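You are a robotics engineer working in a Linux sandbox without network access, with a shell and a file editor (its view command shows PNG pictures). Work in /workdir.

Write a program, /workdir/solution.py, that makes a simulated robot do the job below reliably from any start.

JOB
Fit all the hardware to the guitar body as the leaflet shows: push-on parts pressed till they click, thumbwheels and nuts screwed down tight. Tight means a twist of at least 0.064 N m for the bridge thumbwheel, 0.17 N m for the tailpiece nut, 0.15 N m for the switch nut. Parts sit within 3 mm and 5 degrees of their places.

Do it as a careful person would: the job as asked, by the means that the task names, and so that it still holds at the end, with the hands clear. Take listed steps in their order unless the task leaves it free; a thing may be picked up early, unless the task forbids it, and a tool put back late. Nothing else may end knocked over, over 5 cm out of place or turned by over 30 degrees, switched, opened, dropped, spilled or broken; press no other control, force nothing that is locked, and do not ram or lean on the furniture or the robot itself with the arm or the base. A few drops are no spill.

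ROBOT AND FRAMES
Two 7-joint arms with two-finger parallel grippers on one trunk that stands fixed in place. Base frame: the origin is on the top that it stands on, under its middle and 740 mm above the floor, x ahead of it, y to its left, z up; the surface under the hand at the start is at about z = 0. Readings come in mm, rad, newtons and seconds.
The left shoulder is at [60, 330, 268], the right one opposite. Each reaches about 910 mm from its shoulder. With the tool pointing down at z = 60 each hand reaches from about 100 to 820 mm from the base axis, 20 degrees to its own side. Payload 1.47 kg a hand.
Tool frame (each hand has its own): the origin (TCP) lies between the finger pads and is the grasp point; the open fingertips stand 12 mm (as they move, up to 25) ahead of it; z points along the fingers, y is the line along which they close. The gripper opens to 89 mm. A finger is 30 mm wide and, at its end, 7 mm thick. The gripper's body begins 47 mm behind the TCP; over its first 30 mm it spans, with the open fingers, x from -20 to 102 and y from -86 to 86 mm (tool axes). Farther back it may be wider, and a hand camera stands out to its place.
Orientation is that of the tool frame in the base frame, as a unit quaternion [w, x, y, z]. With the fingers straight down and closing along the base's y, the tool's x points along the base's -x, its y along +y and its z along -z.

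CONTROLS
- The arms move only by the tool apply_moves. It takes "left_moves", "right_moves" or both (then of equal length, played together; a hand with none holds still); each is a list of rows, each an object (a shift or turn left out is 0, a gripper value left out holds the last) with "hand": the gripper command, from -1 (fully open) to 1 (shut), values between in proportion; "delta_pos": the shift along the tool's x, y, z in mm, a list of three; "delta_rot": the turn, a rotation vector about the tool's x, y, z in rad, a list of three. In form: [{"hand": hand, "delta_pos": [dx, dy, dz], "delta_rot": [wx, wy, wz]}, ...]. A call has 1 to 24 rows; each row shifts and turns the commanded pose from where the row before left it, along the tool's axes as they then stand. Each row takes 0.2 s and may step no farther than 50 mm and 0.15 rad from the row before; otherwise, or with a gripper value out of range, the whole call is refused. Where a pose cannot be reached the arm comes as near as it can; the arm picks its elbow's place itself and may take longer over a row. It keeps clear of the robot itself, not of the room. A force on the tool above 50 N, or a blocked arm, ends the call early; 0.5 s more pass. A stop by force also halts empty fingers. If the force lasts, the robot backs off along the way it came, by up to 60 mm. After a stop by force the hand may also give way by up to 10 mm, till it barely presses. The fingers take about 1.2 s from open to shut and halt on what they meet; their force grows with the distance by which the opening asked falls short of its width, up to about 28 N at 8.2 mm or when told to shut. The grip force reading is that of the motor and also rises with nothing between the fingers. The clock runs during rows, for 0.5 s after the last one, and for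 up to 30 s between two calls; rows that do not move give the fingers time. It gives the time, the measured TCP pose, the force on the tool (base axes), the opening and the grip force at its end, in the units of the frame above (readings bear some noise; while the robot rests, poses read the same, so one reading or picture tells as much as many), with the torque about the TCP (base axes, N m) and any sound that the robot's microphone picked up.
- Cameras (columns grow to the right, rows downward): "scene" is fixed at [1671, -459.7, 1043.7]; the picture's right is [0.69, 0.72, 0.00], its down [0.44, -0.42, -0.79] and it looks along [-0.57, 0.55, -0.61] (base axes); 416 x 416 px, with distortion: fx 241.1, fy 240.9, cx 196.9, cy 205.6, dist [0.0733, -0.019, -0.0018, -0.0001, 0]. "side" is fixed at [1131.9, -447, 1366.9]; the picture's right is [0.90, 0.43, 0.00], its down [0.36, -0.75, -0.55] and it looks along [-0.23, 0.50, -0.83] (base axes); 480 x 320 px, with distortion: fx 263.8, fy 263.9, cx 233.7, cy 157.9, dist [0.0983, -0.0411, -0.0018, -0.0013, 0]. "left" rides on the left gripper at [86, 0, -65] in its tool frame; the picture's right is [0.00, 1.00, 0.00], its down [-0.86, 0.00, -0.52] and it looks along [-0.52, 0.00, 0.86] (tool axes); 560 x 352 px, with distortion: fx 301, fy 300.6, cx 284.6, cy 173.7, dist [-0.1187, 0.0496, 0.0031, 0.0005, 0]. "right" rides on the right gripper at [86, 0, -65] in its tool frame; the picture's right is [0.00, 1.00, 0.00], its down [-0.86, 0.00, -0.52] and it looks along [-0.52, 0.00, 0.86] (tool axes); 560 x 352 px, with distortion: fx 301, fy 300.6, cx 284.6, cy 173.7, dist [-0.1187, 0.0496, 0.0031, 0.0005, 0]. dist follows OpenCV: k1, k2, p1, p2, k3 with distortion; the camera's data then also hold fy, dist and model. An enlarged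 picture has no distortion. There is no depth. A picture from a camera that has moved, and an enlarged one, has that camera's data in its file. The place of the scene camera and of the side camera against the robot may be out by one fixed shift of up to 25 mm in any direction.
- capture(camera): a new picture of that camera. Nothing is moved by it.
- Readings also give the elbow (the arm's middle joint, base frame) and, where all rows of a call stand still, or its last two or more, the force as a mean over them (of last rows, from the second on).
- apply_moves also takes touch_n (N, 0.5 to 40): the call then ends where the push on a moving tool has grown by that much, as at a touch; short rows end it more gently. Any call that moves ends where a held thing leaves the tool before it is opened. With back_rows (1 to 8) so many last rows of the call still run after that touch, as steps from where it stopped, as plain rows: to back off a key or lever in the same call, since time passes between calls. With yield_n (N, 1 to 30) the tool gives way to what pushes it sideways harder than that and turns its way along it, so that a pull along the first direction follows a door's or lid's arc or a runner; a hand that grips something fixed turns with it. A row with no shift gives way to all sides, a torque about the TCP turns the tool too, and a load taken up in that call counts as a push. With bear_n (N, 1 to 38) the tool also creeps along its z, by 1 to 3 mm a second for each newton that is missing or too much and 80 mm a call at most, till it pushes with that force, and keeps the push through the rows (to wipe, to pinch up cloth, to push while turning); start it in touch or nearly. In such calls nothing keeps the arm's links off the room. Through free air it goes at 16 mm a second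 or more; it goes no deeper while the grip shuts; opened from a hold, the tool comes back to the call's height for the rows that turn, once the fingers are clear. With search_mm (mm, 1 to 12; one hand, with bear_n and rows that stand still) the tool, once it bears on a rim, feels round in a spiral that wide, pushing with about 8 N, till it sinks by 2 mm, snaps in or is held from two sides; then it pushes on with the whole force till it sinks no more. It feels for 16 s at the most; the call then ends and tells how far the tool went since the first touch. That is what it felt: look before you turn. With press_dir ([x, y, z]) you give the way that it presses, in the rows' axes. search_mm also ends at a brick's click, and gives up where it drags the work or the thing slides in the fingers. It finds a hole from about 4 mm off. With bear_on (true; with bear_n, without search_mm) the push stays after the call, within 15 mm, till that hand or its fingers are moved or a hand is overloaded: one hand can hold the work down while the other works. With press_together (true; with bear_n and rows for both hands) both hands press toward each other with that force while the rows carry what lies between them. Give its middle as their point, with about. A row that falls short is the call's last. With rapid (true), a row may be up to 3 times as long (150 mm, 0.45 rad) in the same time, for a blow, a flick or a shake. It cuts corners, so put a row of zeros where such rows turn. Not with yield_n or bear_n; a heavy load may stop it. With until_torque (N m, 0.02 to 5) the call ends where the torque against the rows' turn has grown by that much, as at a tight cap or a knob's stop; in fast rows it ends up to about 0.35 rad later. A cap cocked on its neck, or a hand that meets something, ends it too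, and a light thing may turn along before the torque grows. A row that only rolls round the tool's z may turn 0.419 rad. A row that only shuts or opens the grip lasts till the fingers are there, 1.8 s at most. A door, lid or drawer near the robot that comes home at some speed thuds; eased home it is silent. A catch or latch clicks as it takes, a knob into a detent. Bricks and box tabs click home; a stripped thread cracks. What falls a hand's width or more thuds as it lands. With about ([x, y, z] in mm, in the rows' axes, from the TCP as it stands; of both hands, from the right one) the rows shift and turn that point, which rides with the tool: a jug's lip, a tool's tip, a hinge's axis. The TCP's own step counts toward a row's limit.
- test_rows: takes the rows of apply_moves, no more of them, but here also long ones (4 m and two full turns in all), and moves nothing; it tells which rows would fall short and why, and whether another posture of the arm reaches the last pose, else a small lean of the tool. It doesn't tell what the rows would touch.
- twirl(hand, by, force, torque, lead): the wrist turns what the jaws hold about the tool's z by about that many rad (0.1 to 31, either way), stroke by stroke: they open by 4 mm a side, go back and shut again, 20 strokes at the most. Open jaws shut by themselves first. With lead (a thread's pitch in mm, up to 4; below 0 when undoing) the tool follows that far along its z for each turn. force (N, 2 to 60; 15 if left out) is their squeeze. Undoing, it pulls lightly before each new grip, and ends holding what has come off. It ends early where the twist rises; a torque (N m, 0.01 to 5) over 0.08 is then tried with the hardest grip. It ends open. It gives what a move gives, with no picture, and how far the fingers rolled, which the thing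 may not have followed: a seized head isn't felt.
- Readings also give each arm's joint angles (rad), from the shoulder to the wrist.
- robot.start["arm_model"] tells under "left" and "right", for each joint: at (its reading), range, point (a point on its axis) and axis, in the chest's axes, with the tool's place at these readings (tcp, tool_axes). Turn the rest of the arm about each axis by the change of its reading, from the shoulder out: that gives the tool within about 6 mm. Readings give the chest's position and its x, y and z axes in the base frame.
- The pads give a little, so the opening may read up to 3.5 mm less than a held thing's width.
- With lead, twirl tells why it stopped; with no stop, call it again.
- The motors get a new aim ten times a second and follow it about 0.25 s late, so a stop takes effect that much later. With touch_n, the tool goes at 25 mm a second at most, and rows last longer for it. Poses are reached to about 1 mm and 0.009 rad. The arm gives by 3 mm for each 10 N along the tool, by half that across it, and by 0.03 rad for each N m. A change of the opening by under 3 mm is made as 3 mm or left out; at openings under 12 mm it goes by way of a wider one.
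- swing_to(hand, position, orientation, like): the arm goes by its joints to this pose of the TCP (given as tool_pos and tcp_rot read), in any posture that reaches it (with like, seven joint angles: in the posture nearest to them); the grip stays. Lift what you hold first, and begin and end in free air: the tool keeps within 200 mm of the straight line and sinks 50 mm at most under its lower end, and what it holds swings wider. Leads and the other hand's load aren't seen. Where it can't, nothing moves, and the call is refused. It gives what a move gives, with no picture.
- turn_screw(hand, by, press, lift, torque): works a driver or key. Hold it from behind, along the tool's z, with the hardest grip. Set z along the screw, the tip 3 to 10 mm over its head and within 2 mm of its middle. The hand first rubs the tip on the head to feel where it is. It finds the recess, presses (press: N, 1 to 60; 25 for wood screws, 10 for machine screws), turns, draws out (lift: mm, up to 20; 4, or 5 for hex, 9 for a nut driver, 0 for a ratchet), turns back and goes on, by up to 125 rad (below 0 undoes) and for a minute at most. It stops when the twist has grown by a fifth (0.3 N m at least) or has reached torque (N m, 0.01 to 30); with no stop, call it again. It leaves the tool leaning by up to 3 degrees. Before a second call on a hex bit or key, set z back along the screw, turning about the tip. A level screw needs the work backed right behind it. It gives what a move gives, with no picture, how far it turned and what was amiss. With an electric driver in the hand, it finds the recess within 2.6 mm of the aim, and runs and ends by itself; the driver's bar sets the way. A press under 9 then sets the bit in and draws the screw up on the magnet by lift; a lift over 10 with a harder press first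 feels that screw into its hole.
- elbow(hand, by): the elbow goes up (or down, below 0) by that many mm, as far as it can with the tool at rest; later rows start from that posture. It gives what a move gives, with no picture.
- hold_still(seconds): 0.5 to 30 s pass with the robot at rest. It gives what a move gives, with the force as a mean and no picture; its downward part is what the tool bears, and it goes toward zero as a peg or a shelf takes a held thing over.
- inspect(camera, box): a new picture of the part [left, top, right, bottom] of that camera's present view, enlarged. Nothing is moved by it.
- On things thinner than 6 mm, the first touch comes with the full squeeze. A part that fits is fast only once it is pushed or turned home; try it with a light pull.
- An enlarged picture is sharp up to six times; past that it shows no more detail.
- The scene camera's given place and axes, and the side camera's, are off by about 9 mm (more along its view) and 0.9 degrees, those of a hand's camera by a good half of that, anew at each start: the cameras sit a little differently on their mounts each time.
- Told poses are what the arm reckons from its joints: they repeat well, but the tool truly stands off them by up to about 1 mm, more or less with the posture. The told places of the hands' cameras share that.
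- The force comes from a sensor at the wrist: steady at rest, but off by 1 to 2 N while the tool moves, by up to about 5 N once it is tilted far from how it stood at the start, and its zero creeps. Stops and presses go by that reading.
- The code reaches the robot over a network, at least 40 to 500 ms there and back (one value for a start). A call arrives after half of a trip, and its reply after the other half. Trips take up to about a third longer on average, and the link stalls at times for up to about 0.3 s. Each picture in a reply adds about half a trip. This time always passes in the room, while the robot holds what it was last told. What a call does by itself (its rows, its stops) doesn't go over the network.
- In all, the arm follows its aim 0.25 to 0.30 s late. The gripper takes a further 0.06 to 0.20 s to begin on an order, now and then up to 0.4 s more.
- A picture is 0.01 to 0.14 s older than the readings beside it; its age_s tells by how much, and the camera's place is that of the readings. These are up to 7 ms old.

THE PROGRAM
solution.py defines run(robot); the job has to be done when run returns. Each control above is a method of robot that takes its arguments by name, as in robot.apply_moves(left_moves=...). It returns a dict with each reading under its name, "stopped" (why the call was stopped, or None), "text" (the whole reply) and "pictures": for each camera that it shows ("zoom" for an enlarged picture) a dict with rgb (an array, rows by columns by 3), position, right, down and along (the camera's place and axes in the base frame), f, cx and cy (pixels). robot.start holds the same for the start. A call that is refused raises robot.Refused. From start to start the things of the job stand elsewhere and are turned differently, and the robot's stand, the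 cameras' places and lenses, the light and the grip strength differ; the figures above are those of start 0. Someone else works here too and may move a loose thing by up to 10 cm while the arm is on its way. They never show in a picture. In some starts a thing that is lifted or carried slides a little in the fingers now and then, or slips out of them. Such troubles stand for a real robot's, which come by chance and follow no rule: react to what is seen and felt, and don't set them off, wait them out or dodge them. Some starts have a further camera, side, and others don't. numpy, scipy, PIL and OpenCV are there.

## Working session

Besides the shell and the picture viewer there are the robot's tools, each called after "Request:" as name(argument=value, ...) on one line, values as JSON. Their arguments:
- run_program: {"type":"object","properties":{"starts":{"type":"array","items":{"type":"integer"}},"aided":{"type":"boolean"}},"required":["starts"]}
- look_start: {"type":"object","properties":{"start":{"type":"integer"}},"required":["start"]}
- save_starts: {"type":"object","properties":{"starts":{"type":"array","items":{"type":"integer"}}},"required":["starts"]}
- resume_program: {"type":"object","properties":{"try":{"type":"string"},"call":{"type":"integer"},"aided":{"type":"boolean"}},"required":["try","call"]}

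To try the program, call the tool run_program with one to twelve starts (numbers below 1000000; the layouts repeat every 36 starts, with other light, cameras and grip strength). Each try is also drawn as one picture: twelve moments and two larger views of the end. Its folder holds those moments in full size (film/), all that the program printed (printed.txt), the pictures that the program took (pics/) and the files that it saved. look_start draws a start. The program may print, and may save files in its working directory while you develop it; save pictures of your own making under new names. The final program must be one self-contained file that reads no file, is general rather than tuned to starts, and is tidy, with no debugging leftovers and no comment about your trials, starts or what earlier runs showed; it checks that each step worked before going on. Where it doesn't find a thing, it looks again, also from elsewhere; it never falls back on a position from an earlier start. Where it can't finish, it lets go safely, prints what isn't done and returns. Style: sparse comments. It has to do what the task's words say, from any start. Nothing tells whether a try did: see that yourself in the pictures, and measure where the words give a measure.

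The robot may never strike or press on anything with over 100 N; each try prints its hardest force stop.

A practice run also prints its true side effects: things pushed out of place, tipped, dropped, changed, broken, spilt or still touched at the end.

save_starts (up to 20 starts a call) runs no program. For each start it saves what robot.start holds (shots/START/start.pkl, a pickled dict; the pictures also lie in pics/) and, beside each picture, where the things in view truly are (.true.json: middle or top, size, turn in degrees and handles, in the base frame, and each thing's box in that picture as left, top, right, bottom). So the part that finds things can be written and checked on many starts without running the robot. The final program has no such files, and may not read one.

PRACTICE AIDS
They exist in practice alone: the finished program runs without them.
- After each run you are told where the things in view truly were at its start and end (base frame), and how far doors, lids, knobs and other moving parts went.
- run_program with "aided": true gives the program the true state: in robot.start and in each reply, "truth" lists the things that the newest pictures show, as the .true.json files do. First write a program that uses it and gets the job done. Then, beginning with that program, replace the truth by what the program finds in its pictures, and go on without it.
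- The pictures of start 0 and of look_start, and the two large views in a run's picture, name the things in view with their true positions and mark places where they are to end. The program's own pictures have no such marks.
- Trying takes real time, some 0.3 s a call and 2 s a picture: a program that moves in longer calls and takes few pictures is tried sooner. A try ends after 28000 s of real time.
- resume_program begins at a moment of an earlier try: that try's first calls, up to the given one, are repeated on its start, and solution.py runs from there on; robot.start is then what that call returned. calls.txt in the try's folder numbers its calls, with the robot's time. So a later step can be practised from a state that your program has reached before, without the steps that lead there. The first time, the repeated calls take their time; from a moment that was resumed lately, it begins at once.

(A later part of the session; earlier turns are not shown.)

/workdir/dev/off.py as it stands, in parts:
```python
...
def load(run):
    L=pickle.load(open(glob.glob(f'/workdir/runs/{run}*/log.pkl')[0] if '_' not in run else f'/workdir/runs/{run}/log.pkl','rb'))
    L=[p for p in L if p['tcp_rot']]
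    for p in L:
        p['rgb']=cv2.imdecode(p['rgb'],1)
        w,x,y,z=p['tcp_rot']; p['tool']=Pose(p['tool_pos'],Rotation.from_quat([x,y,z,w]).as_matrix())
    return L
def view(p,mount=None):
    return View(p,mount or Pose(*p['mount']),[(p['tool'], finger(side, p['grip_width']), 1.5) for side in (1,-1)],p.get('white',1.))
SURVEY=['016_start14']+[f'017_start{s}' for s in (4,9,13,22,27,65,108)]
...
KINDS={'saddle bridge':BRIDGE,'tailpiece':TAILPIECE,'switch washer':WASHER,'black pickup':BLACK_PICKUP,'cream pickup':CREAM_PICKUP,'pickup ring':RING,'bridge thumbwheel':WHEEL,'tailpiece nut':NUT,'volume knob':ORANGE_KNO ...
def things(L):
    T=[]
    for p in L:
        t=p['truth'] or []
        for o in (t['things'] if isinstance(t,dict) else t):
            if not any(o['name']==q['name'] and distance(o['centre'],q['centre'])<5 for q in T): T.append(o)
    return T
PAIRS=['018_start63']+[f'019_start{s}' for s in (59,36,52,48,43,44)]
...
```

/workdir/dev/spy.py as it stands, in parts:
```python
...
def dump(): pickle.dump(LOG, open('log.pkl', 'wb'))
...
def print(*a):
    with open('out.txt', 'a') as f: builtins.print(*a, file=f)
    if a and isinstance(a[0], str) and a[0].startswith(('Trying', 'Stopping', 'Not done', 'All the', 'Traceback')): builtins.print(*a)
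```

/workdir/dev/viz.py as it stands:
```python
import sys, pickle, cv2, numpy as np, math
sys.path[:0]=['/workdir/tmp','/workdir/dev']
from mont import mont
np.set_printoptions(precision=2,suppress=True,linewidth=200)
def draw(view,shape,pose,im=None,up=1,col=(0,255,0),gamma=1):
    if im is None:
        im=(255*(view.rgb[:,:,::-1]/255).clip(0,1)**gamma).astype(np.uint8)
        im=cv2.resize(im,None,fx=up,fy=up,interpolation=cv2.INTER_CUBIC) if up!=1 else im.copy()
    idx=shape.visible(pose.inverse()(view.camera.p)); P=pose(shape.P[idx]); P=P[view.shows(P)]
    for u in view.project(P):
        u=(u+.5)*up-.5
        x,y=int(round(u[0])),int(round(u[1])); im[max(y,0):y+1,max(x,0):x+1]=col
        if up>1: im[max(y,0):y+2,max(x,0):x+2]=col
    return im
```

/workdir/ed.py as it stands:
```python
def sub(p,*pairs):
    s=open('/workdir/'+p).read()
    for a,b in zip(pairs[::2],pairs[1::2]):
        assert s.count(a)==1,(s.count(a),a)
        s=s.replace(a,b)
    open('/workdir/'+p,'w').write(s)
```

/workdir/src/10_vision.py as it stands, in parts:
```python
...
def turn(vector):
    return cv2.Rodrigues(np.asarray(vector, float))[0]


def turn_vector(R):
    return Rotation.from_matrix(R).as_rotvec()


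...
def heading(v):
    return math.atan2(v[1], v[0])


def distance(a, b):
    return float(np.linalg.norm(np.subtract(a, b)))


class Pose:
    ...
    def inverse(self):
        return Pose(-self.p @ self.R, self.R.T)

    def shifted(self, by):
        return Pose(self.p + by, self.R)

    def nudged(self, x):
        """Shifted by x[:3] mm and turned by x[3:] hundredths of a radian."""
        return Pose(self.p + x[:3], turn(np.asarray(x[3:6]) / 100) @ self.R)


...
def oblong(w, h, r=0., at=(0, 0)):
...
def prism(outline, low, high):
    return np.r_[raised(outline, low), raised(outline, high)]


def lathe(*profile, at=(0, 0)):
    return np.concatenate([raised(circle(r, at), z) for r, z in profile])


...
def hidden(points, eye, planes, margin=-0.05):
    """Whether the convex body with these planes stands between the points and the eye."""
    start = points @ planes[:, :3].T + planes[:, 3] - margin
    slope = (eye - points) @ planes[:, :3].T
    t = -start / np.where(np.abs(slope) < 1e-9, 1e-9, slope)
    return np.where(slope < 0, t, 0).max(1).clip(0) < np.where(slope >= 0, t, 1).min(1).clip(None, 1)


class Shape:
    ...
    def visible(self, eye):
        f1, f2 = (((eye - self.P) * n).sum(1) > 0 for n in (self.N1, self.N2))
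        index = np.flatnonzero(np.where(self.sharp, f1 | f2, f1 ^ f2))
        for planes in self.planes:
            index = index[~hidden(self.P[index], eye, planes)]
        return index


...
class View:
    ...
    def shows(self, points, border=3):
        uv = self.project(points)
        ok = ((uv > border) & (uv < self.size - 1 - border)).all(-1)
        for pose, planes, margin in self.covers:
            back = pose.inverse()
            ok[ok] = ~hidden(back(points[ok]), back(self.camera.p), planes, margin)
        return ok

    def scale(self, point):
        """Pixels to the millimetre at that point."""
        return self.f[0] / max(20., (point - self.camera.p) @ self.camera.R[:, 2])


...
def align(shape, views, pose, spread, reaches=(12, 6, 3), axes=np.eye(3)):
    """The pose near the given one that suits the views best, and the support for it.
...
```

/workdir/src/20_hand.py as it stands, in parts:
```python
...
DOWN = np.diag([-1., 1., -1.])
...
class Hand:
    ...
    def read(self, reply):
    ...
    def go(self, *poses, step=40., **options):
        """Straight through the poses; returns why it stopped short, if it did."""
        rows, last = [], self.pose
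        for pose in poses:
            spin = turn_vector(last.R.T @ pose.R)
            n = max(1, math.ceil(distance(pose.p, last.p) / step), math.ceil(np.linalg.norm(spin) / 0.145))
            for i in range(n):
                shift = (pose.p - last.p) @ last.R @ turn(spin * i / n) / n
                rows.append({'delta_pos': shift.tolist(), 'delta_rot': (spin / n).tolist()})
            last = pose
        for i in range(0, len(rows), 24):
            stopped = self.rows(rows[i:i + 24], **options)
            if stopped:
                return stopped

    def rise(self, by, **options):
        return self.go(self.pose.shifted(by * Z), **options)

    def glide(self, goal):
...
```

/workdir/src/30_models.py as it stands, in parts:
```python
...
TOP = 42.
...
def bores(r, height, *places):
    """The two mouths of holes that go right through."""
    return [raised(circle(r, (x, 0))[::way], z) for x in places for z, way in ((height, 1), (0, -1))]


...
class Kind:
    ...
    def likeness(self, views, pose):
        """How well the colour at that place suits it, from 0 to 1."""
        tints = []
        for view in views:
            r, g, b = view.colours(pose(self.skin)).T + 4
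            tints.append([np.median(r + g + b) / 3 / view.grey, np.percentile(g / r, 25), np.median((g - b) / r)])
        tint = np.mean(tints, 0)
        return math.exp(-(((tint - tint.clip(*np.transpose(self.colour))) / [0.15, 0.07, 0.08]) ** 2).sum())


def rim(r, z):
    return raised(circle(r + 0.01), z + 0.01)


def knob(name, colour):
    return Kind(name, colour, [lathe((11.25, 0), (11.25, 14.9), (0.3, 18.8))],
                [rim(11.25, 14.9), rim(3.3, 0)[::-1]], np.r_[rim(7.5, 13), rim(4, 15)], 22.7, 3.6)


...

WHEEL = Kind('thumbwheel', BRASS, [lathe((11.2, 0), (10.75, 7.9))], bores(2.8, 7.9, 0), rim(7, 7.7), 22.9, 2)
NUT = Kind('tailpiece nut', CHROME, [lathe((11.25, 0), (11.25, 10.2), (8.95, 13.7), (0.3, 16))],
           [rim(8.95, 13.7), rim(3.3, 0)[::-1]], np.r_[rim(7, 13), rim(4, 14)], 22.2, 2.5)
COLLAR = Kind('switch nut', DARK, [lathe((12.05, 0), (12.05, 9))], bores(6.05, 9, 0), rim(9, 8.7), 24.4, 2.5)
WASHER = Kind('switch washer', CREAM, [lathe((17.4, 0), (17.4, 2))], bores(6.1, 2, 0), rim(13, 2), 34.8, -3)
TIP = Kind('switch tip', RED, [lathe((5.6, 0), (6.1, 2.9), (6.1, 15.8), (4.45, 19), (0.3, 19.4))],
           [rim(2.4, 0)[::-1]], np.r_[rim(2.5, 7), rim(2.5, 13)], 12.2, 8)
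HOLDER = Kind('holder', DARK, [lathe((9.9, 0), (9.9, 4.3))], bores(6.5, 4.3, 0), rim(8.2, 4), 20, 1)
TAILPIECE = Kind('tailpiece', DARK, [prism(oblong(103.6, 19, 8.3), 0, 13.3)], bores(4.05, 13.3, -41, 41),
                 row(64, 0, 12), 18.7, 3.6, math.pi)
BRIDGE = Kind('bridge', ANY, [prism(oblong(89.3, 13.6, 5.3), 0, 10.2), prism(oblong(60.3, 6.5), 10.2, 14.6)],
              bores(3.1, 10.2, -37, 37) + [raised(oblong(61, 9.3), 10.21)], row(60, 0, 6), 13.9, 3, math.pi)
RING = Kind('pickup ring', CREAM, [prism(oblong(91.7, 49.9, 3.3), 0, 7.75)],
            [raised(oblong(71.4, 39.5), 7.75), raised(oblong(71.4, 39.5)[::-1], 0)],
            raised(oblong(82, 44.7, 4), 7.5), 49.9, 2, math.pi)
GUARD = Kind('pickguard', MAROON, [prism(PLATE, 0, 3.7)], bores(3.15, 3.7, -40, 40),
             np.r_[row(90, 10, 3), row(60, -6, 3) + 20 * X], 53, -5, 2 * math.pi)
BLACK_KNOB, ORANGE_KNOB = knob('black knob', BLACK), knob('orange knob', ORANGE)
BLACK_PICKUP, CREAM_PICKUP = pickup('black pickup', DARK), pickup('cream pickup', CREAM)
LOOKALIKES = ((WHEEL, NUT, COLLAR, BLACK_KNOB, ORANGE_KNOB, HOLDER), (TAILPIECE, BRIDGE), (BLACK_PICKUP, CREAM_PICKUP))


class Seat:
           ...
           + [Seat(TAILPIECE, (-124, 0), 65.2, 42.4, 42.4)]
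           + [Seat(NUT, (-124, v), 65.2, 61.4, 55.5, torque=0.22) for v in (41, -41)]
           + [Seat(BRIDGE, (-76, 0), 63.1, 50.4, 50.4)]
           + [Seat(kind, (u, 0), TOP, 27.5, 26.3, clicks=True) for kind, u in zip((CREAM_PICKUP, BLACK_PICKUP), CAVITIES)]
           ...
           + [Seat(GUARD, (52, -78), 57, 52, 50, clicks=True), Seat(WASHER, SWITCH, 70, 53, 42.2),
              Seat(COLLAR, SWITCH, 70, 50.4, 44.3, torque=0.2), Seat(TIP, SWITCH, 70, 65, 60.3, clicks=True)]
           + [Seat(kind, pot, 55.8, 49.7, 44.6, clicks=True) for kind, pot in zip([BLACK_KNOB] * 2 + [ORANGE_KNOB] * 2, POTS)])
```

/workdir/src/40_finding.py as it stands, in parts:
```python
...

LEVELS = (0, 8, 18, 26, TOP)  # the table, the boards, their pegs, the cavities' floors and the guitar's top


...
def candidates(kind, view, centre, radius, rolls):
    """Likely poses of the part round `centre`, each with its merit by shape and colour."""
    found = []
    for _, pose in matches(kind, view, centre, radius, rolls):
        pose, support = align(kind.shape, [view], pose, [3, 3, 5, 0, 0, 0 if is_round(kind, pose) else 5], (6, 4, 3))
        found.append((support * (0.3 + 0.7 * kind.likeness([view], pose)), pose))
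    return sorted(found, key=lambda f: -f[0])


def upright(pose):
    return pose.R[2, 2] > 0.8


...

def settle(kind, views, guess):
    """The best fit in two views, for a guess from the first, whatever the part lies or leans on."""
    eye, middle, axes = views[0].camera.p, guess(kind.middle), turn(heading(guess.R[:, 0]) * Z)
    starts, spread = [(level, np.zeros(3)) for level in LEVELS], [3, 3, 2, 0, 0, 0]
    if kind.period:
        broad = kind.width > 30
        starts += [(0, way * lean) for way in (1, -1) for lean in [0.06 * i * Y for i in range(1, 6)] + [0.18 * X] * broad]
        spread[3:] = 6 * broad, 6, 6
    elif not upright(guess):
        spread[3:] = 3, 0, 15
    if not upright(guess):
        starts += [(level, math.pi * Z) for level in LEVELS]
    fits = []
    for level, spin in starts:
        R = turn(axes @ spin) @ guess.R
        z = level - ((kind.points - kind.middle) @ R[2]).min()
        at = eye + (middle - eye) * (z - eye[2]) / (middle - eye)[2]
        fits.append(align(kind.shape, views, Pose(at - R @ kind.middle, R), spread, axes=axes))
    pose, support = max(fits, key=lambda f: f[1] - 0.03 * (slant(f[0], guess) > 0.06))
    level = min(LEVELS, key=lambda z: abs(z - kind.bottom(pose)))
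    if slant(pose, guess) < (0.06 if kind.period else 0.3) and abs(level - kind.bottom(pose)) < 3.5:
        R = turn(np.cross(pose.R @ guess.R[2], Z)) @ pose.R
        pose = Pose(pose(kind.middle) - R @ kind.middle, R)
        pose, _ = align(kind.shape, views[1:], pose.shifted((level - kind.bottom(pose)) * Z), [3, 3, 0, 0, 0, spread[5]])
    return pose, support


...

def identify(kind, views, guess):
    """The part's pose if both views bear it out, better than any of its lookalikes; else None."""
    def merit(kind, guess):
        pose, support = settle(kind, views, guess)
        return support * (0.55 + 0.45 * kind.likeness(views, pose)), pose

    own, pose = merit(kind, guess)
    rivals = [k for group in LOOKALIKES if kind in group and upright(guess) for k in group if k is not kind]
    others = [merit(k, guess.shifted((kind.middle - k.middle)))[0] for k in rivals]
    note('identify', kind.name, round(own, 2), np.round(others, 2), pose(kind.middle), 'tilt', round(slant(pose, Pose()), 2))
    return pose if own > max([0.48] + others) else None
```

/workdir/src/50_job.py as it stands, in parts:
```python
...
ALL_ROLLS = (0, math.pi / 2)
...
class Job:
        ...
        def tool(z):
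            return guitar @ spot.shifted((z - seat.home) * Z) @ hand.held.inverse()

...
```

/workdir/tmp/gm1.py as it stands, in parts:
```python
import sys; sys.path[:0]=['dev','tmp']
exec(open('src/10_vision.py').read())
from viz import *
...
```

View /workdir/tmp/a.png

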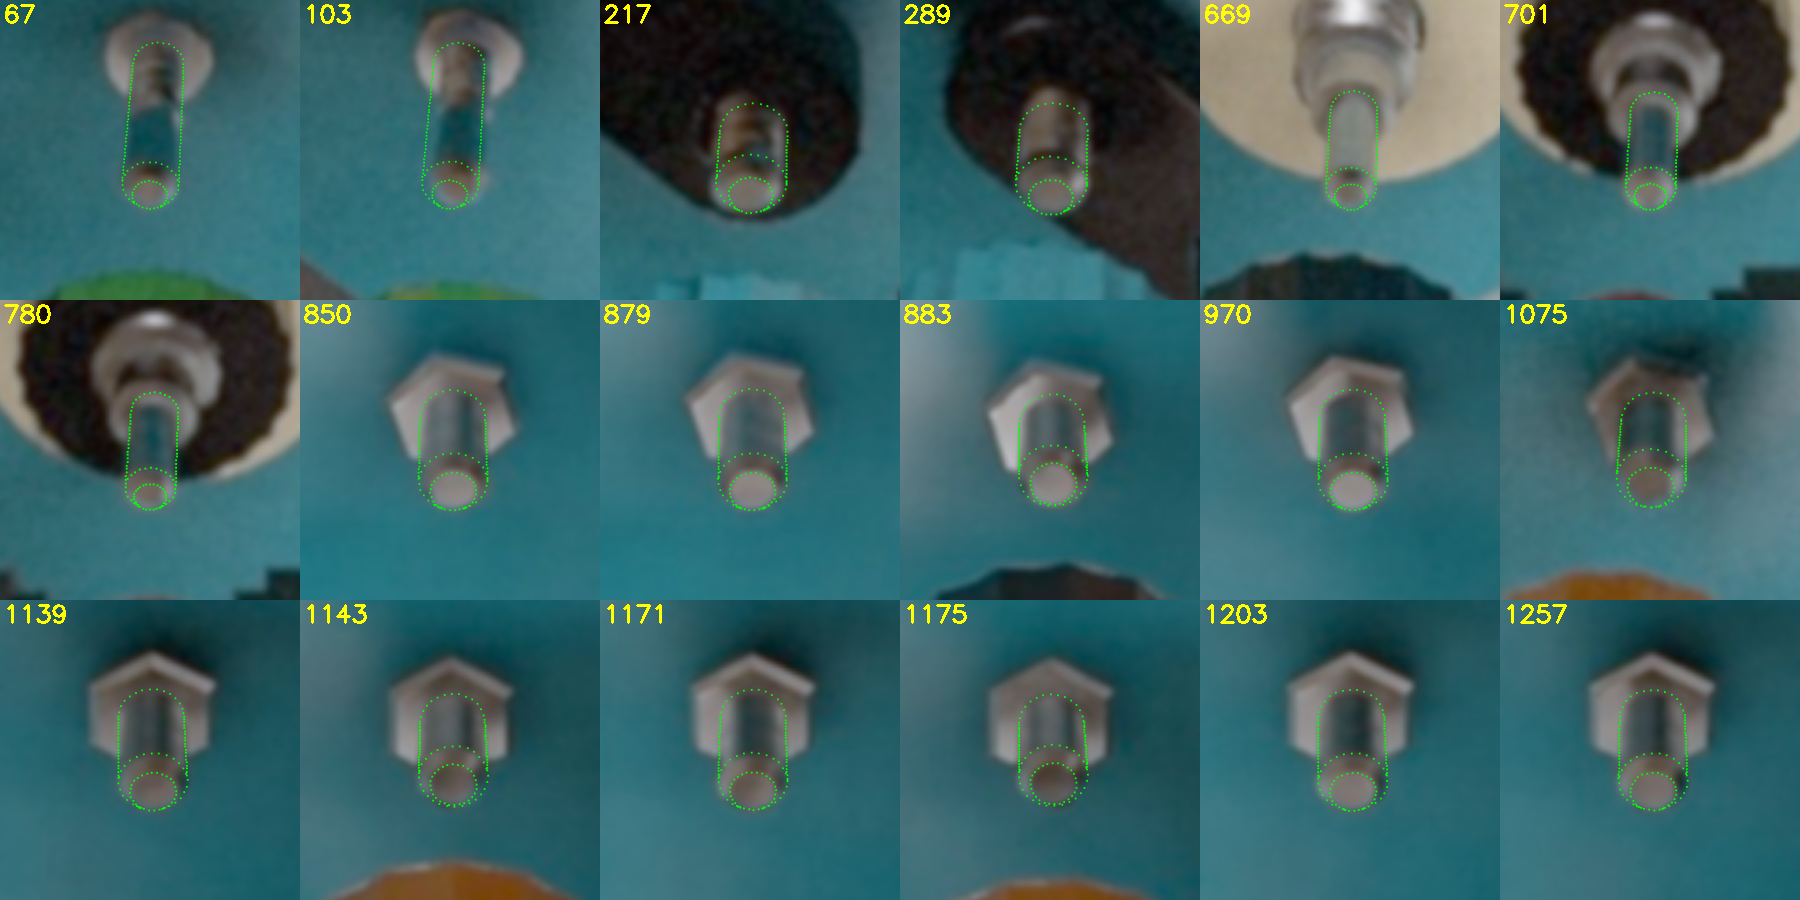

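```bash
cd /workdir; export OMP_NUM_THREADS=1 OPENBLAS_NUM_THREADS=1; python3 - <<'E'
from ed import sub
sub('src/30_models.py',
"""[lathe((11.25, 0), (11.25, 14.9), (0.3, 18.8))],
                [rim(11.25, 14.9), rim(3.3, 0)[::-1]], np.r_[rim(7.5, 13), rim(4, 15)], 22.7, 3.6)""",
"""[lathe((10.95, 0), (11, 15.5), (7.4, 17.5), (3.9, 18.6), (0.3, 19))],
                [rim(3.3, 0)[::-1]], np.r_[rim(7.5, 13), rim(4, 15)], 22.7, 3.6)""",
"[lathe((11.2, 0), (10.75, 7.9))], bores(2.8, 7.9, 0), rim(7, 7.7), 22.9, 2)","[lathe((11.1, 0), (10.75, 7.5))], bores(2.8, 7.5, 0), rim(7, 7.4), 22.5, 2)",
"""[lathe((11.25, 0), (11.25, 10.2), (8.95, 13.7), (0.3, 16))],
           [rim(8.95, 13.7), rim(3.3, 0)[::-1]], np.r_[rim(7, 13), rim(4, 14)], 22.2, 2.5)""",
"""[lathe((11.05, 0), (11.2, 9.9), (9, 13.1), (4.6, 15.2), (0.3, 16))],
           [rim(9, 13.1), rim(3.3, 0)[::-1]], np.r_[rim(7, 13), rim(4, 14)], 22.7, 2.5)""",
"[lathe((12.05, 0), (12.05, 9))], bores(6.05, 9, 0), rim(9, 8.7), 24.4, 2.5)","[lathe((12.15, 0), (12.2, 7.9))], bores(6.05, 7.9, 0), rim(9, 7.8), 24.3, 2.3)",
"[lathe((5.6, 0), (6.1, 2.9), (6.1, 15.8), (4.45, 19), (0.3, 19.4))]","[lathe((5.3, 0), (6.2, 2.7), (6.2, 15.2), (4.45, 19.1), (0.3, 19.4))]",
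"[prism(oblong(103.6, 19, 8.3), 0, 13.3)], bores(4.05, 13.3, -41, 41)","[prism(oblong(103.1, 18.4, 8.8), 0, 13.3)], bores(4.1, 13.3, -41, 41)")
E
cat > tmp/m4.py <<'E'
exec(open('/workdir/dev/off.py').read())
I=pickle.load(open('/workdir/tmp/inst.pkl','rb'))
NAMES={k.name:k for k in KINDS.values()}
OLD={'thumbwheel':7.9,'switch nut':9,'black knob':18.8,'orange knob':18.8}
for i in I:
    kind=NAMES[i['kind']]
    if i['tilt'] or kind is GUARD: continue
    R=turn(heading(i['tool'].R[:,0])*Z)
    rest=Pose(i['mid']-OLD.get(kind.name,kind.height)/2*Z,R)
    rest,s0=align(kind.shape,[view(i['hover'])],rest,[3,3,0,0,0,3*(kind.period>0)])
    held=i['tool'].inverse()@rest; held.p[1]=0
    if kind.period: held=Pose(held.p,DOWN@turn(math.pi*Z))
    v=view(i['held']); tool=i['held']['tool']; axes=tool.R; pose=tool@held
    firm=align(kind.shape,[v],pose,[.25,1,.25,0,.3,0],axes=axes)
    sunk=max((align(kind.shape,[v],pose.shifted(axes[:,2]*z),[.25,1,4,0,.3,0],axes=axes) for z in (0,5)),key=lambda f:f[1])
    slid=max((align(kind.shape,[v],pose.nudged(np.r_[axes@[x,0,z],axes@[0,pitch,0]]),[4,1,4,0,8,0],(20,10,5,3),axes) for x,z in ((0,0),(0,5),(5,0),(-5,0)) for pitch in (0,20,-20)),key=lambda f:f[1])
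    print(i['run'][9:],i['held']['n'],kind.name[:13].ljust(13),round(s0,2),*[f"| {((q.p-pose.p)@axes).round(1)} {(turn_vector(q.R@pose.R.T)@axes)[1]:.2f} {s:.2f}" for q,s in (firm,sunk,slid)])
E
python3 tmp/m4.py
```

```text
0 68 thumbwheel    0.86 | [-1.3 -0.3 -0.7] 0.00 0.84 | [-0.8 -0.3 -1.2] 0.00 0.81 | [-2.  -0.2 -0.1] 0.01 0.89
0 125 thumbwheel    0.81 | [-0.4  0.  -0.4] 0.00 0.88 | [-0.1  0.  -0.6] 0.00 0.88 | [-0.3  0.  -0.5] 0.00 0.88
0 176 tailpiece     0.8 | [ 0.3 -0.   0.1] -0.01 0.62 | [-0.4  0.1  3.6] 0.01 0.81 | [-0.4  0.   3.7] 0.01 0.83
0 282 tailpiece nut 0.7 | [-0.2  0.9  0. ] -0.00 0.64 | [-0.2  0.9  0. ] -0.00 0.64 | [-0.9  0.9  0.5] -0.01 0.65
4 67 thumbwheel    0.88 | [ 0.6 -0.4  0.5] -0.00 0.91 | [ 0.3 -0.5  0.8] -0.00 0.90 | [ 1.  -0.4  0.1] 0.00 0.91
4 103 thumbwheel    0.71 | [0.1 0.8 0.2] -0.00 0.89 | [-0.   0.8  0.4] -0.00 0.89 | [-0.3  0.8  0.6] -0.01 0.89
4 140 tailpiece     0.87 | [-0.7  0.6  0.1] 0.00 0.82 | [-0.8  0.6  0.2] 0.00 0.82 | [-1.2  0.5  0.8] 0.00 0.83
4 217 tailpiece nut 0.75 | [0.7 0.2 0.8] -0.00 0.74 | [0.3 0.2 1.1] -0.00 0.74 | [0.3 0.2 1.1] -0.01 0.74
4 289 tailpiece nut 0.66 | [-0.  -0.2 -0.1] -0.00 0.79 | [ 0.  -0.2 -0.1] -0.00 0.79 | [-0.2 -0.2  0. ] -0.01 0.79
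4 409 cream pickup  0.78 | [ 0.4 -0.3 -0.8] 0.00 0.77 | [ 0.6 -0.3 -1.1] 0.00 0.77 | [ 0.9 -0.3 -1.3] 0.01 0.78
4 443 black pickup  0.78 | [-0.3 -0.4 -1. ] -0.00 0.74 | [ 0.1 -0.4 -1.5] 0.00 0.74 | [-2.2 -0.3  0.2] -0.02 0.72
4 481 pickup ring   0.89 | [ 0.4  1.  -0.4] -0.00 0.85 | [ 0.5  1.  -0.5] -0.00 0.86 | [ 0.7  1.  -0.6] -0.00 0.86
4 513 pickup ring   0.9 | [-0.5  0.  -0.3] -0.00 0.87 | [-0.4  0.  -0.4] -0.00 0.87 | [-0.5  0.  -0.3] -0.00 0.87
4 592 switch washer 0.88 | [-0.4 -1.1 -0.1] 0.00 0.82 | [-0.4 -1.1 -0.2] 0.00 0.82 | [-0.9 -1.1  0.3] -0.00 0.83
4 669 switch nut    0.8 | [-0.2  0.   0.1] 0.00 0.71 | [-0.3  0.   0.1] 0.00 0.71 | [-1.2 -0.1  0.9] -0.01 0.72
4 701 switch tip    0.84 | [ 0.3 -0.3  0.5] -0.00 0.70 | [-0.1 -0.3  1. ] -0.00 0.71 | [-0.8 -0.4  1.9] 0.01 0.73
4 850 black knob    0.73 | [-0.4  0.3 -0.5] -0.00 0.65 | [-0.1  0.4 -0.8] -0.00 0.65 | [-3.2  0.3 -1. ] -0.70 0.71
4 879 black knob    0.72 | [-0.4  0.8 -0.3] 0.00 0.58 | [-0.3  0.8 -0.4] 0.00 0.58 | [-2.3  0.7  0.4] -0.19 0.71
4 970 black knob    0.77 | [-0.5  0.8 -0.2] 0.00 0.57 | [-0.4  0.8 -0.3] 0.00 0.56 | [-3.2  0.6  1.3] -0.15 0.68
4 1075 orange knob   0.79 | [ 0.1 -0.3  0.4] -0.00 0.68 | [-0.2 -0.3  0.8] -0.00 0.70 | [-0.8 -0.3  1.1] -0.03 0.78
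4 1139 orange knob   0.72 | [-0.5  0.4 -0.7] 0.00 0.69 | [ 0.   0.5 -1.2] 0.00 0.70 | [-1.3  0.2 -0.9] -0.18 0.73
4 1171 orange knob   0.68 | [-0.1  0.8 -0.2] 0.00 0.69 | [ 0.   0.8 -0.3] 0.00 0.69 | [  5.7   0.6 -10.3] -0.67 0.78
4 1203 orange knob   0.65 | [-0.3  0.2 -0.6] 0.00 0.66 | [ 0.1  0.2 -1.1] 0.00 0.68 | [  6.4   0.1 -11.5] -0.66 0.77
4 1233 orange knob   0.68 | [-0.2  0.2 -0.3] 0.00 0.68 | [ 0.   0.3 -0.6] 0.00 0.68 | [  5.6   0.  -10.7] -0.69 0.84
4 1257 orange knob   0.71 | [-0.5  0.7 -0.8] 0.00 0.66 | [ 0.   0.8 -1.4] 0.00 0.69 | [-1.   0.6 -1.3] -0.18 0.74
4 1289 orange knob   0.7 | [-0.8  0.4 -1. ] 0.00 0.64 | [ 0.   0.5 -1.9] 0.00 0.69 | [-1.7  0.2 -1.2] -0.19 0.74
14 67 thumbwheel    0.61 | [-0.   0.3  0.3] 0.00 0.91 | [-0.2  0.3  0.5] 0.00 0.91 | [-0.6  0.3  0.8] 0.00 0.92
14 97 thumbwheel    0.83 | [-0.6 -0.2 -0.6] -0.00 0.93 | [-0.2 -0.2 -1. ] -0.00 0.93 | [-0.8 -0.2 -0.4] -0.01 0.94
14 132 tailpiece     0.83 | [-0.6  0.6 -0. ] 0.00 0.82 | [-0.6  0.6 -0.1] 0.00 0.82 | [-0.9  0.5  0.3] 0.00 0.82
14 221 tailpiece nut 0.64 | [-0.5  0.1  0.2] 0.00 0.74 | [-0.6  0.1  0.3] 0.00 0.74 | [-1.2  0.1  0.9] 0.00 0.75
14 288 tailpiece nut 0.67 | [-0.2  0.2 -0.3] 0.00 0.74 | [-0.   0.2 -0.4] 0.00 0.74 | [ 0.1  0.2 -0.5] 0.01 0.74
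14 400 cream pickup  0.79 | [0.2 0.2 0.8] -0.02 0.66 | [-0.5  0.2  1.7] -0.02 0.69 | [-1.5  0.3  1.8] -0.06 0.79
14 471 pickup ring   0.9 | [0.  0.8 0.4] -0.00 0.87 | [-0.   0.8  0.5] -0.00 0.87 | [-0.1  0.8  0.6] -0.00 0.88
14 505 pickup ring   0.91 | [-1.  -0.1  0.8] 0.00 0.86 | [-1.1 -0.1  0.9] -0.00 0.87 | [-1.4 -0.1  1.2] -0.00 0.88
14 586 switch washer 0.87 | [ 0.8 -0.5  0.5] -0.00 0.82 | [ 0.6 -0.5  0.7] -0.00 0.81 | [ 0.8 -0.5  0.4] -0.00 0.82
14 666 switch nut    0.74 | [ 0.3 -0.9  0.1] -0.00 0.72 | [ 0.2 -0.9  0.2] -0.00 0.72 | [ 0.2 -0.9  0.1] -0.01 0.73
14 877 black knob    0.73 | [0.1 0.8 0.5] -0.00 0.63 | [-0.2  0.7  0.8] -0.00 0.65 | [  5.7   0.6 -10.3] -0.67 0.85
14 901 black knob    0.68 | [-0.3  1.7  0.2] 0.00 0.61 | [-0.4  1.7  0.3] 0.00 0.61 | [-2.7  1.6  1.2] -0.19 0.70
14 928 black knob    0.78 | [-0.2  1.5  0.3] 0.00 0.58 | [-0.4  1.5  0.4] 0.00 0.59 | [-2.4  1.4 -0.7] -0.66 0.73
14 956 black knob    0.77 | [0.1 0.9 0.3] -0.00 0.66 | [-0.1  0.9  0.5] -0.00 0.67 | [  6.2   1.2 -11.1] -0.65 0.83
14 984 black knob    0.75 | [0.4 1.3 0.7] 0.00 0.63 | [-0.1  1.2  1.1] -0.00 0.64 | [  6.4   1.3 -10.3] -0.65 0.81
14 1008 black knob    0.76 | [-0.   0.8  0.4] 0.00 0.64 | [-0.3  0.8  0.7] 0.00 0.65 | [  5.7   0.8 -10.3] -0.65 0.83
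27 67 thumbwheel    0.82 | [-0.3  1.3  0. ] 0.00 0.87 | [-0.3  1.3  0.1] 0.00 0.87 | [-0.5  1.3  0.3] 0.01 0.89
```

```bash
cd /workdir; export OMP_NUM_THREADS=1 OPENBLAS_NUM_THREADS=1; python3 - <<'E'
from ed import sub
sub('src/30_models.py',"(11, 15.5), (7.4, 17.5)","(11, 15.1), (10.85, 15.5), (10.5, 15.8), (7.4, 17.5)")
E
python3 tmp/m4.py | grep knob | cut -c1-130 | awk 'NR%2'; python3 - <<'E'
exec(open('/workdir/dev/off.py').read())
for r in PAIRS[:2]+SURVEY[:2]:
    L=load(r); print(r,[(p['n'],p['hand'][0],int(p['f']),int(p['position'][2])) for p in L if 'dist' not in p and p['position'][2]>330][:14], len(things(L)))
E
ls shots
```

```text
4 850 black knob    0.82 | [-0.3  0.3 -0.6] 0.00 0.91 | [ 0.   0.4 -0.9] 0.00 0.93 | [ 0.4  0.4 -1.1] 0.03 0.94
4 970 black knob    0.86 | [-0.5  0.8 -0.2] 0.00 0.83 | [-0.4  0.8 -0.3] 0.00 0.81 | [-0.5  0.8  0. ] 0.04 0.91
4 1139 orange knob   0.74 | [-0.3  0.3 -0.6] -0.00 0.80 | [ 0.1  0.4 -1.1] -0.00 0.85 | [ 0.5  0.5 -1.4] -0.02 0.87
4 1203 orange knob   0.67 | [-0.1  0.1 -0.5] -0.00 0.73 | [ 0.3  0.2 -1. ] -0.00 0.81 | [ 1.3  0.2 -1.8] -0.00 0.86
4 1257 orange knob   0.73 | [-0.3  0.6 -0.6] -0.00 0.75 | [ 0.2  0.8 -1.3] -0.00 0.83 | [ 2.3  1.  -2.8] 0.07 0.86
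14 877 black knob    0.81 | [0.2 0.7 0.4] 0.00 0.91 | [-0.1  0.7  0.7] 0.00 0.92 | [-0.1  0.7  0.7] 0.01 0.92
14 928 black knob    0.89 | [-0.1  1.5  0.2] 0.00 0.74 | [-0.2  1.5  0.4] 0.00 0.75 | [-0.5  1.5  0.7] 0.02 0.77
14 984 black knob    0.83 | [0.4 1.2 0.6] -0.00 0.81 | [0.1 1.2 1. ] -0.00 0.82 | [0.2 1.2 0.9] 0.00 0.82
018_start63 [(23, 'r', 518, 411), (24, 'r', 518, 411), (26, 'r', 518, 411), (27, 'r', 517, 411), (71, 'l', 540, 407), (72, 'l', 538, 408), (74, 'l', 540, 408), (75, 'l', 538, 408)] 22
019_start59 [(23, 'r', 516, 411), (24, 'r', 517, 411), (26, 'r', 516, 411), (27, 'r', 514, 411), (73, 'l', 518, 411), (74, 'l', 519, 411), (76, 'l', 518, 413), (77, 'l', 517, 412)] 22
016_start14 [(26, 'r', 585, 411), (27, 'r', 603, 411), (28, 'r', 583, 411), (30, 'r', 585, 411), (31, 'r', 603, 411), (32, 'r', 580, 412), (53, 'l', 585, 412), (54, 'l', 603, 412), (55, 'l', 583, 412), (57, 'l', 585, 412), (58, 'l', 603, 412), (59, 'l', 583, 412)] 22
017_start4 [(26, 'r', 581, 411), (27, 'r', 603, 411), (28, 'r', 583, 411), (30, 'r', 581, 411), (31, 'r', 599, 411), (32, 'r', 583, 411), (53, 'l', 584, 412), (54, 'l', 603, 412), (55, 'l', 584, 412), (57, 'l', 585, 411), (58, 'l', 607, 411), (59, 'l', 580, 411)] 22
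0
1
10
11
12
13
14
15
16
17
18
19
2
20
21
22
23
24
25
26
27
28
29
3
30
31
32
33
34
35
4
5
6
7
8
9
```

```bash
cd /workdir; export OMP_NUM_THREADS=1 OPENBLAS_NUM_THREADS=1; cat > tmp/r1.py <<'E'
exec(open('/workdir/dev/off.py').read())
import json
ALLK=[WHEEL,NUT,COLLAR,WASHER,TIP,HOLDER,TAILPIECE,BRIDGE,RING,GUARD,BLACK_KNOB,ORANGE_KNOB,BLACK_PICKUP,CREAM_PICKUP]
RUNS=PAIRS+[f'021_start{s}' for s in (0,4,14,27)]
def truth(run):
    s=int(run.split('start')[1])%36; T=[]
    for f in glob.glob(f'/workdir/shots/{s}/pics/*.true.json'):
        t=json.load(open(f))
        for o in (t['things'] if isinstance(t,dict) else t):
            if o['name'] in KINDS and not any(o['name']==q['name'] and distance(o['centre'],q['centre'])<5 for q in T): T.append(o)
    return T
def pics(run):
    L=[p for p in load(run) if 'dist' not in p and 400<p['position'][2]<420]
    out=[]
    for h,side in (('right',-1),('left',1)):
        Q=[p for p in L if p['hand']==h][:4]
        for p,(x,dy) in zip(Q,((410,-105),(410,105),(600,-105),(600,105))): out.append((p,np.array([x,360*side+dy,4.])))
    return out
if __name__=='__main__':
  for run in RUNS[int(sys.argv[1])::2]:
    t=time.time(); C=[]
    for k,(p,c) in enumerate(pics(run)):
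        v=view(p)
        for kind in ALLK:
            for x in (-55,55):
                for y in (-105,0,105):
                    for merit,pose in candidates(kind,v,c+[x,y,0],58,ALL_ROLLS if kind in (TIP,BRIDGE) else (0,)):
                        C.append((kind.name,k,merit,kind.likeness([v],pose),pose.p,pose.R))
    pickle.dump(C,open(f'/workdir/tmp/cand_{run}.pkl','wb')); print(run,len(C),len(truth(run)),round(time.time()-t),flush=True)
E
(python3 tmp/r1.py 0 > tmp/o1.txt 2>&1 &); python3 tmp/r1.py 1; sleep 30; cat tmp/o1.txt
```

```text
019_start59 1203 15 31
019_start52 1270 15 30
019_start43 1388 15 30
021_start0 1230 15 29
021_start14 1299 15 30
018_start63 1242 15 32
019_start36 1227 15 30
019_start48 1329 15 30
019_start44 1188 15 30
021_start4 1337 15 30
021_start27 1191 15 28
```

```bash
cd /workdir; export OMP_NUM_THREADS=1 OPENBLAS_NUM_THREADS=1; cat > tmp/r2.py <<'E'
exec(open('/workdir/tmp/r1.py').read().split("if __name__")[0])
NAMES={k.name:k for k in ALLK}
SRC={'021_start0':'019_start36','021_start4':'017_start4','021_start14':'016_start14','021_start27':'018_start63'}
D={}
for run in RUNS:
    T=[o for o in things(load(SRC.get(run,run))) if o['name'] in KINDS]
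    V=[view(p) for p,c in pics(run)]
    C=[(NAMES[n],V[k],m,l,Pose(p,R)) for n,k,m,l,p,R in pickle.load(open(f'/workdir/tmp/cand_{run}.pkl','rb'))]
    D[run]=T,C
def free(p): return p[0]<720 and abs(p[1])<600 and (p[0]>320 or abs(p[1])>230)
def report(rank,show=True):
    bad=0
    for run,(T,C) in D.items():
        out=[]
        R=rank(C)
        for kind in ALLK:
            G=[np.array(o['centre']) for o in T if KINDS[o['name']] is kind]
            if not G: continue
            passed=[]; hits=[]; false=[]
            for m,c in sorted([(m,c) for m,c in R if c[0] is kind],key=lambda f:-f[0]):
                s=c[4](kind.middle)
                if not free(s) or any(distance(s[:2],q[:2])<15 for q in passed): continue
                passed.append(s); d=[distance(s[:2],g[:2]) for g in G]
                if d and min(d)<12: hits.append((len(false),round(m,2))); G.pop(int(np.argmin(d)))
                else: false.append(round(m,2))
                if not G and false: break
            worst=max([h[0] for h in hits]+[99]*len(G)); bad+=min(worst,10)
            if worst or (false and hits[-1][1]-false[0]<.1): out.append(f'{kind.name}:{hits}{"MISS"*len(G)} f{false[:2]}')
        if show: print(run,*out)
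    print('total',bad)
if __name__=='__main__':
    report(lambda C:[(c[2],c) for c in C])
E
python3 tmp/r2.py | sed 's/np.float64//g; s/[()]//g'
```

```text
018_start63 thumbwheel:[0, 0.87, 0, 0.76] f[0.74] tailpiece nut:[1, 0.71, 1, 0.7] f[0.74] bridge:[0, 0.77] f[0.72]
019_start59 tailpiece nut:[0, 0.76, 0, 0.7] f[0.67] bridge:[0, 0.82] f[0.77] black knob:[0, 0.98, 0, 0.98] f[0.92]
019_start36 tailpiece nut:[3, 0.68, 6, 0.59] f[0.73, 0.71] switch nut:[0, 0.82] f[0.77] pickguard:[]MISS f[0.88, 0.46] black knob:[0, 0.98, 0, 0.95] f[0.88]
019_start52 tailpiece nut:[1, 0.65, 2, 0.61] f[0.73, 0.64] pickguard:[]MISS f[0.87, 0.45] black knob:[0, 0.96, 0, 0.93] f[0.9]
019_start48 thumbwheel:[0, 0.89, 0, 0.8] f[0.73] tailpiece nut:[4, 0.62, 7, 0.58] f[0.67, 0.66] bridge:[0, 0.85] f[0.8] black knob:[0, 0.97, 0, 0.95] f[0.88] black pickup:[3, 0.36] f[0.45, 0.38] cream pickup:[1, 0.83] f[0.89]
019_start43 thumbwheel:[0, 0.92, 0, 0.86] f[0.77] tailpiece nut:[2, 0.68, 3, 0.67] f[0.69, 0.69] bridge:[0, 0.86] f[0.76] black knob:[0, 0.98, 0, 0.96] f[0.87] black pickup:[3, 0.38] f[0.47, 0.39] cream pickup:[1, 0.79] f[0.87]
019_start44 thumbwheel:[0, 0.93, 0, 0.85] f[0.77] tailpiece nut:[3, 0.68, 4, 0.66] f[0.75, 0.71] black knob:[0, 0.98, 1, 0.92] f[0.95]
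021_start0 tailpiece nut:[5, 0.59, 6, 0.59] f[0.72, 0.7] pickguard:[]MISS f[0.87, 0.26] black knob:[0, 0.96, 0, 0.95] f[0.88]
021_start4 thumbwheel:[0, 0.91, 0, 0.83] f[0.73] tailpiece nut:[0, 0.66, 2, 0.63] f[0.64, 0.63] switch nut:[0, 0.8] f[0.73] bridge:[0, 0.8] f[0.72] pickguard:[]MISS f[0.88, 0.52] black knob:[0, 0.97, 0, 0.96] f[0.87] black pickup:[0, 0.45] f[0.39] cream pickup:[0, 0.85] f[0.82]
021_start14 thumbwheel:[0, 0.92, 0, 0.81] f[0.72] tailpiece nut:[1, 0.64, 2, 0.62] f[0.68, 0.63] bridge:[0, 0.85] f[0.78] black knob:[0, 0.96, 0, 0.95] f[0.89]
021_start27 thumbwheel:[0, 0.83, 3, 0.72] f[0.76, 0.73] tailpiece nut:[3, 0.65, 3, 0.65] f[0.73, 0.71] bridge:[0, 0.75] f[0.71]
total 88
```

```bash
cd /workdir; export OMP_NUM_THREADS=1 OPENBLAS_NUM_THREADS=1; cat > tmp/r3.py <<'E'
exec(open('/workdir/tmp/r2.py').read().split("if __name__")[0].replace('min(d)<12','min(d)<(12 if kind is not GUARD else 25)'))
def cover(C,sel):
    out=[]
    big=[d for d in C if d[2]>.65 and sel(d)]
    for c in C:
        if c[2]<.3: out.append((c[2],c)); continue
        k,v,m,l,pose=c; mid=pose(k.middle)
        best=max([d[2] for d in big if d[0] is not k and d[0].radius>k.radius*1.3 and d[1] is v and
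              hidden(d[4].inverse()((mid+(mid-v.camera.p))[None]),d[4].inverse()(v.camera.p),d[0].planes,0)[0]]+[0])
        out.append((m-.3*(best>m+.03),c))
    return out
report(lambda C:cover(C,lambda d:True))
# what the best-rival looks like on true nuts
for run,(T,C) in list(D.items())[:6]:
    for o in T:
        if KINDS[o['name']] is NUT:
            print(run,sorted([(round(c[2],2),c[0].name) for c in C if distance(c[4](c[0].middle)[:2],o['centre'][:2])<8],reverse=True)[:4])
E
python3 tmp/r3.py | sed 's/np.float64//g; s/[()]//g'
```

```text
Traceback (most recent call last):
  File "/workdir/tmp/r3.py", line 1, in <module>
    exec(open('/workdir/tmp/r2.py').read().split("if __name__")[0].replace('min(d)<12','min(d)<(12 if kind is not GUARD else 25)'))
    ~~~~^^^^^^^^^^^^^^^^^^^^^^^^^^^^^^^^^^^^^^^^^^^^^^^^^^^^^^^^^^^^^^^^^^^^^^^^^^^^^^^^^^^^^^^^^^^^^^^^^^^^^^^^^^^^^^^^^^^^^^^^^^^
  File "<string>", line 1
    exec(open('/workdir/tmp/r1.py').read().split("
                                                 ^
SyntaxError: unterminated string literal (detected at line 1)
```

```bash
cd /workdir; export OMP_NUM_THREADS=1 OPENBLAS_NUM_THREADS=1; sed -i '1s/.*/exec(open("\/workdir\/tmp\/r2.py").read().rsplit("if __name__",1)[0].replace("min(d)<12","min(d)<(12 if kind is not GUARD else 25)"))/' tmp/r3.py; python3 tmp/r3.py | sed 's/np.float64//g; s/[()]//g; s/black knob[^f]*f[^ ]*//; s/bridge[^f]*f[^ ]*//'
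```

```text
018_start63 thumbwheel:[0, 0.87, 0, 0.76] f[0.67] tailpiece nut:[1, 0.71, 1, 0.7] f[0.74] 
019_start59 tailpiece nut:[0, 0.76, 0, 0.7] f[0.67]  
019_start36 tailpiece nut:[2, 0.68, 4, 0.59] f[0.73, 0.71] switch nut:[0, 0.82] f[0.77] 
019_start52 tailpiece nut:[1, 0.65, 2, 0.61] f[0.73, 0.64] 
019_start48   black pickup:[2, 0.36] f[0.45, 0.38] cream pickup:[1, 0.83] f[0.89]
019_start43 thumbwheel:[0, 0.92, 0, 0.86] f[0.77] tailpiece nut:[2, 0.68, 2, 0.67] f[0.69, 0.69]   black pickup:[2, 0.38] f[0.47, 0.38] cream pickup:[1, 0.79] f[0.87]
019_start44 tailpiece nut:[2, 0.68, 2, 0.66] f[0.75, 0.7] 
021_start0 tailpiece nut:[2, 0.59, 3, 0.59] f[0.72, 0.7] 
021_start4 switch nut:[0, 0.8] f[0.73]   cream pickup:[0, 0.85] f[0.82]
021_start14 tailpiece nut:[1, 0.64, 1, 0.62] f[0.68]  
021_start27 thumbwheel:[0, 0.83, 0, 0.72] f[0.71] tailpiece nut:[1, 0.65, 1, 0.65] f[0.73] 
total 23
018_start63 [0.78, 'switch nut', 0.78, 'switch nut', 0.7, 'tailpiece nut', 0.7, 'tailpiece nut']
018_start63 [0.71, 'tailpiece nut', 0.67, 'switch nut', 0.63, 'holder', 0.6, 'thumbwheel']
019_start59 [0.76, 'tailpiece nut', 0.76, 'tailpiece nut', 0.75, 'switch nut', 0.75, 'switch nut']
019_start59 [0.73, 'switch nut', 0.7, 'tailpiece nut', 0.63, 'holder', 0.6, 'thumbwheel']
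019_start36 [0.77, 'switch nut', 0.6, 'thumbwheel', 0.59, 'tailpiece nut', 0.51, 'holder']
019_start36 [0.71, 'switch nut', 0.68, 'tailpiece nut', 0.62, 'thumbwheel', 0.57, 'holder']
019_start52 [0.73, 'switch nut', 0.65, 'tailpiece nut', 0.6, 'holder', 0.54, 'thumbwheel']
019_start52 [0.62, 'switch nut', 0.62, 'switch nut', 0.61, 'tailpiece nut', 0.61, 'tailpiece nut']
019_start48 [0.66, 'switch nut', 0.66, 'switch nut', 0.64, 'switch nut', 0.62, 'tailpiece nut']
019_start48 [0.63, 'thumbwheel', 0.62, 'thumbwheel', 0.58, 'tailpiece nut', 0.57, 'tailpiece nut']
019_start43 [0.69, 'switch nut', 0.69, 'switch nut', 0.69, 'holder', 0.69, 'holder']
019_start43 [0.67, 'tailpiece nut', 0.65, 'thumbwheel', 0.64, 'thumbwheel', 0.64, 'tailpiece nut']
```

```bash
cd /workdir; export OMP_NUM_THREADS=1 OPENBLAS_NUM_THREADS=1; python3 - <<'E'
from ed import sub
sub('src/10_vision.py',
"""    def scale(self, point):""",
"""    def share(self, shape, pose):
        \"\"\"How much of the shape's edges is in plain view.\"\"\"
        return self.shows(pose(shape.P[shape.visible(pose.inverse()(self.camera.p))])).mean()

    def scale(self, point):""")
sub('src/20_hand.py',
"""            if stopped:
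                return stopped

    def rise""",
"""            if stopped:
                return stopped

    def rise""",
"""        return self.go(self.pose.shifted(by * Z), **options)
""",
"""        goal = self.pose.shifted(by * Z)
        if self.go(goal) and not self.load:
            self.go(goal)
""","def rise(self, by, **options):","def rise(self, by):")
sub('src/30_models.py',
"        tint = np.mean(tints, 0)\n","        tint = np.mean(tints, 0)\n        if self.colour[0][1] < 9:  # glare makes dark things light, but not from all sides\n            tint[0] = np.min(tints, 0)[0]\n",
"(BLACK_PICKUP, CREAM_PICKUP))\n","(BLACK_PICKUP, CREAM_PICKUP))\nLARGE = (TAILPIECE, BRIDGE, RING, GUARD, BLACK_PICKUP, CREAM_PICKUP)\n",
"65.2, 61.4, 55.5","65.2, 60.3, 55.5","63.1, 50.4, 50.4","63.1, 51.2, 51.2","70, 65, 60.3","70, 67, 60.3","55.8, 49.7, 44.6","55.8, 47, 44.6")
sub('src/40_finding.py',
"""LEVELS = (0, 8, 18, 26, TOP)  # the table, the boards, their pegs, the cavities' floors and the guitar's top
""","""BENCH_LEVELS = (0, 8, 18)  # the table, the boards and their pegs
GUITAR_LEVELS = (26, TOP, 50)  # the cavities' floors, the top and the parts on it
""",
"""        found.append((support * (0.3 + 0.7 * kind.likeness([view], pose)), pose))
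    return sorted(found, key=lambda f: -f[0])
""","""        support *= math.sqrt(view.share(kind.shape, pose))
        found.append((support * (0.3 + 0.7 * kind.likeness([view], pose)), pose))
    return sorted(found, key=lambda f: -f[0])


class Patch:
    \"\"\"A square of one level in a picture, and what seems to lie there.\"\"\"

    def __init__(self, view, centre):
        self.view, self.centre, self.found = view, centre, {}

    def candidates(self, kind, rolls=(0,)):
        if (kind, rolls) not in self.found:
            self.found[kind, rolls] = candidates(kind, self.view, self.centre, 58, rolls)
        return self.found[kind, rolls]


def sightings(kind, patches, rolls):
    \"\"\"Spots where the part may lie, with their merits; these are less where it is a piece of a larger part.\"\"\"
    large = [(merit, patch.view, pose.inverse(), other.planes) for other in LARGE if other.radius > 1.3 * kind.radius
             for patch in patches for merit, pose in patch.candidates(other) if merit > 0.65]
    for patch in patches:
        eye = patch.view.camera.p
        for merit, pose in patch.candidates(kind, rolls):
            middle = pose(kind.middle)
            piece = any(better > merit + 0.03 and view is patch.view and hidden(back([2 * middle - eye]), back(eye), planes)[0]
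                        for better, view, back, planes in large)
            yield merit - 0.3 * piece - 0.1 * (not upright(pose)), middle - kind.middle
""",
"def settle(kind, views, guess):","def settle(kind, views, guess, levels):",
"[(level, np.zeros(3)) for level in LEVELS]","[(level, np.zeros(3)) for level in levels]",
"starts += [(0, way * lean)","starts += [(levels[0], way * lean)",
"[(level, math.pi * Z) for level in LEVELS]","[(level, math.pi * Z) for level in levels]",
"min(LEVELS, key","min(levels, key",
"def identify(kind, views, guess):","def identify(kind, views, guess, levels):",
"""settle(kind, views, guess)
        return support * (0.55""","""settle(kind, views, guess, levels)
        support *= math.sqrt(max(view.share(kind.shape, pose) for view in views))
        return support * (0.55""",
"max([0.48] + others)","max([0.55] + others)")
E
cat tmp/p5.py | head -40
```

```text
__name__='x'; exec(open('tmp/p1.py').read()); __name__='__main__'
NOTES=[]
def note(*a): NOTES.append(a)
def one(run):
    out=[]
    for k,c,a,b in pairs(run):
        V=[small(a,c),small(b,c)]; t=time.time()
        m,g=candidates(k,V[0],np.r_[c[:2]+[5,-4],4.],30,ROLLS.get(k,(0,)))[0]
        p=identify(k,V,g); n=NOTES[-1]
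        out.append((run,k.name,c,n[4]-c,n[2],max(n[3],default=0),n[6],p is not None,time.time()-t,m))
        if k is TIP and p: cv2.imwrite(f'tmp/tip_{run}_{len(out)}.png',np.hstack([cv2.resize(draw(v,k.shape,p,gamma=.7),(560,352)) for v in V]))
    return out
from multiprocessing import Pool
with Pool(2) as P: R=[r for x in P.map(one,PAIRS) for r in x]
for k in KINDS.values():
    a=[r for r in R if r[1]==k.name]
    if not a: continue
    e=np.array([r[3] for r in a])
    print(f'{k.name:14s}',sum(r[7] for r in a),len(a),'err',e.mean(0),np.abs(e).max(0),'merit',min(r[4] for r in a),'margin %.2f'%min(r[4]-r[5] for r in a),'lead %.2f'%min(r[9] for r in a),'tilt',sorted(r[6] for r in a)[-4:],f't={np.mean([r[8] for r in a]):.2f}')
```

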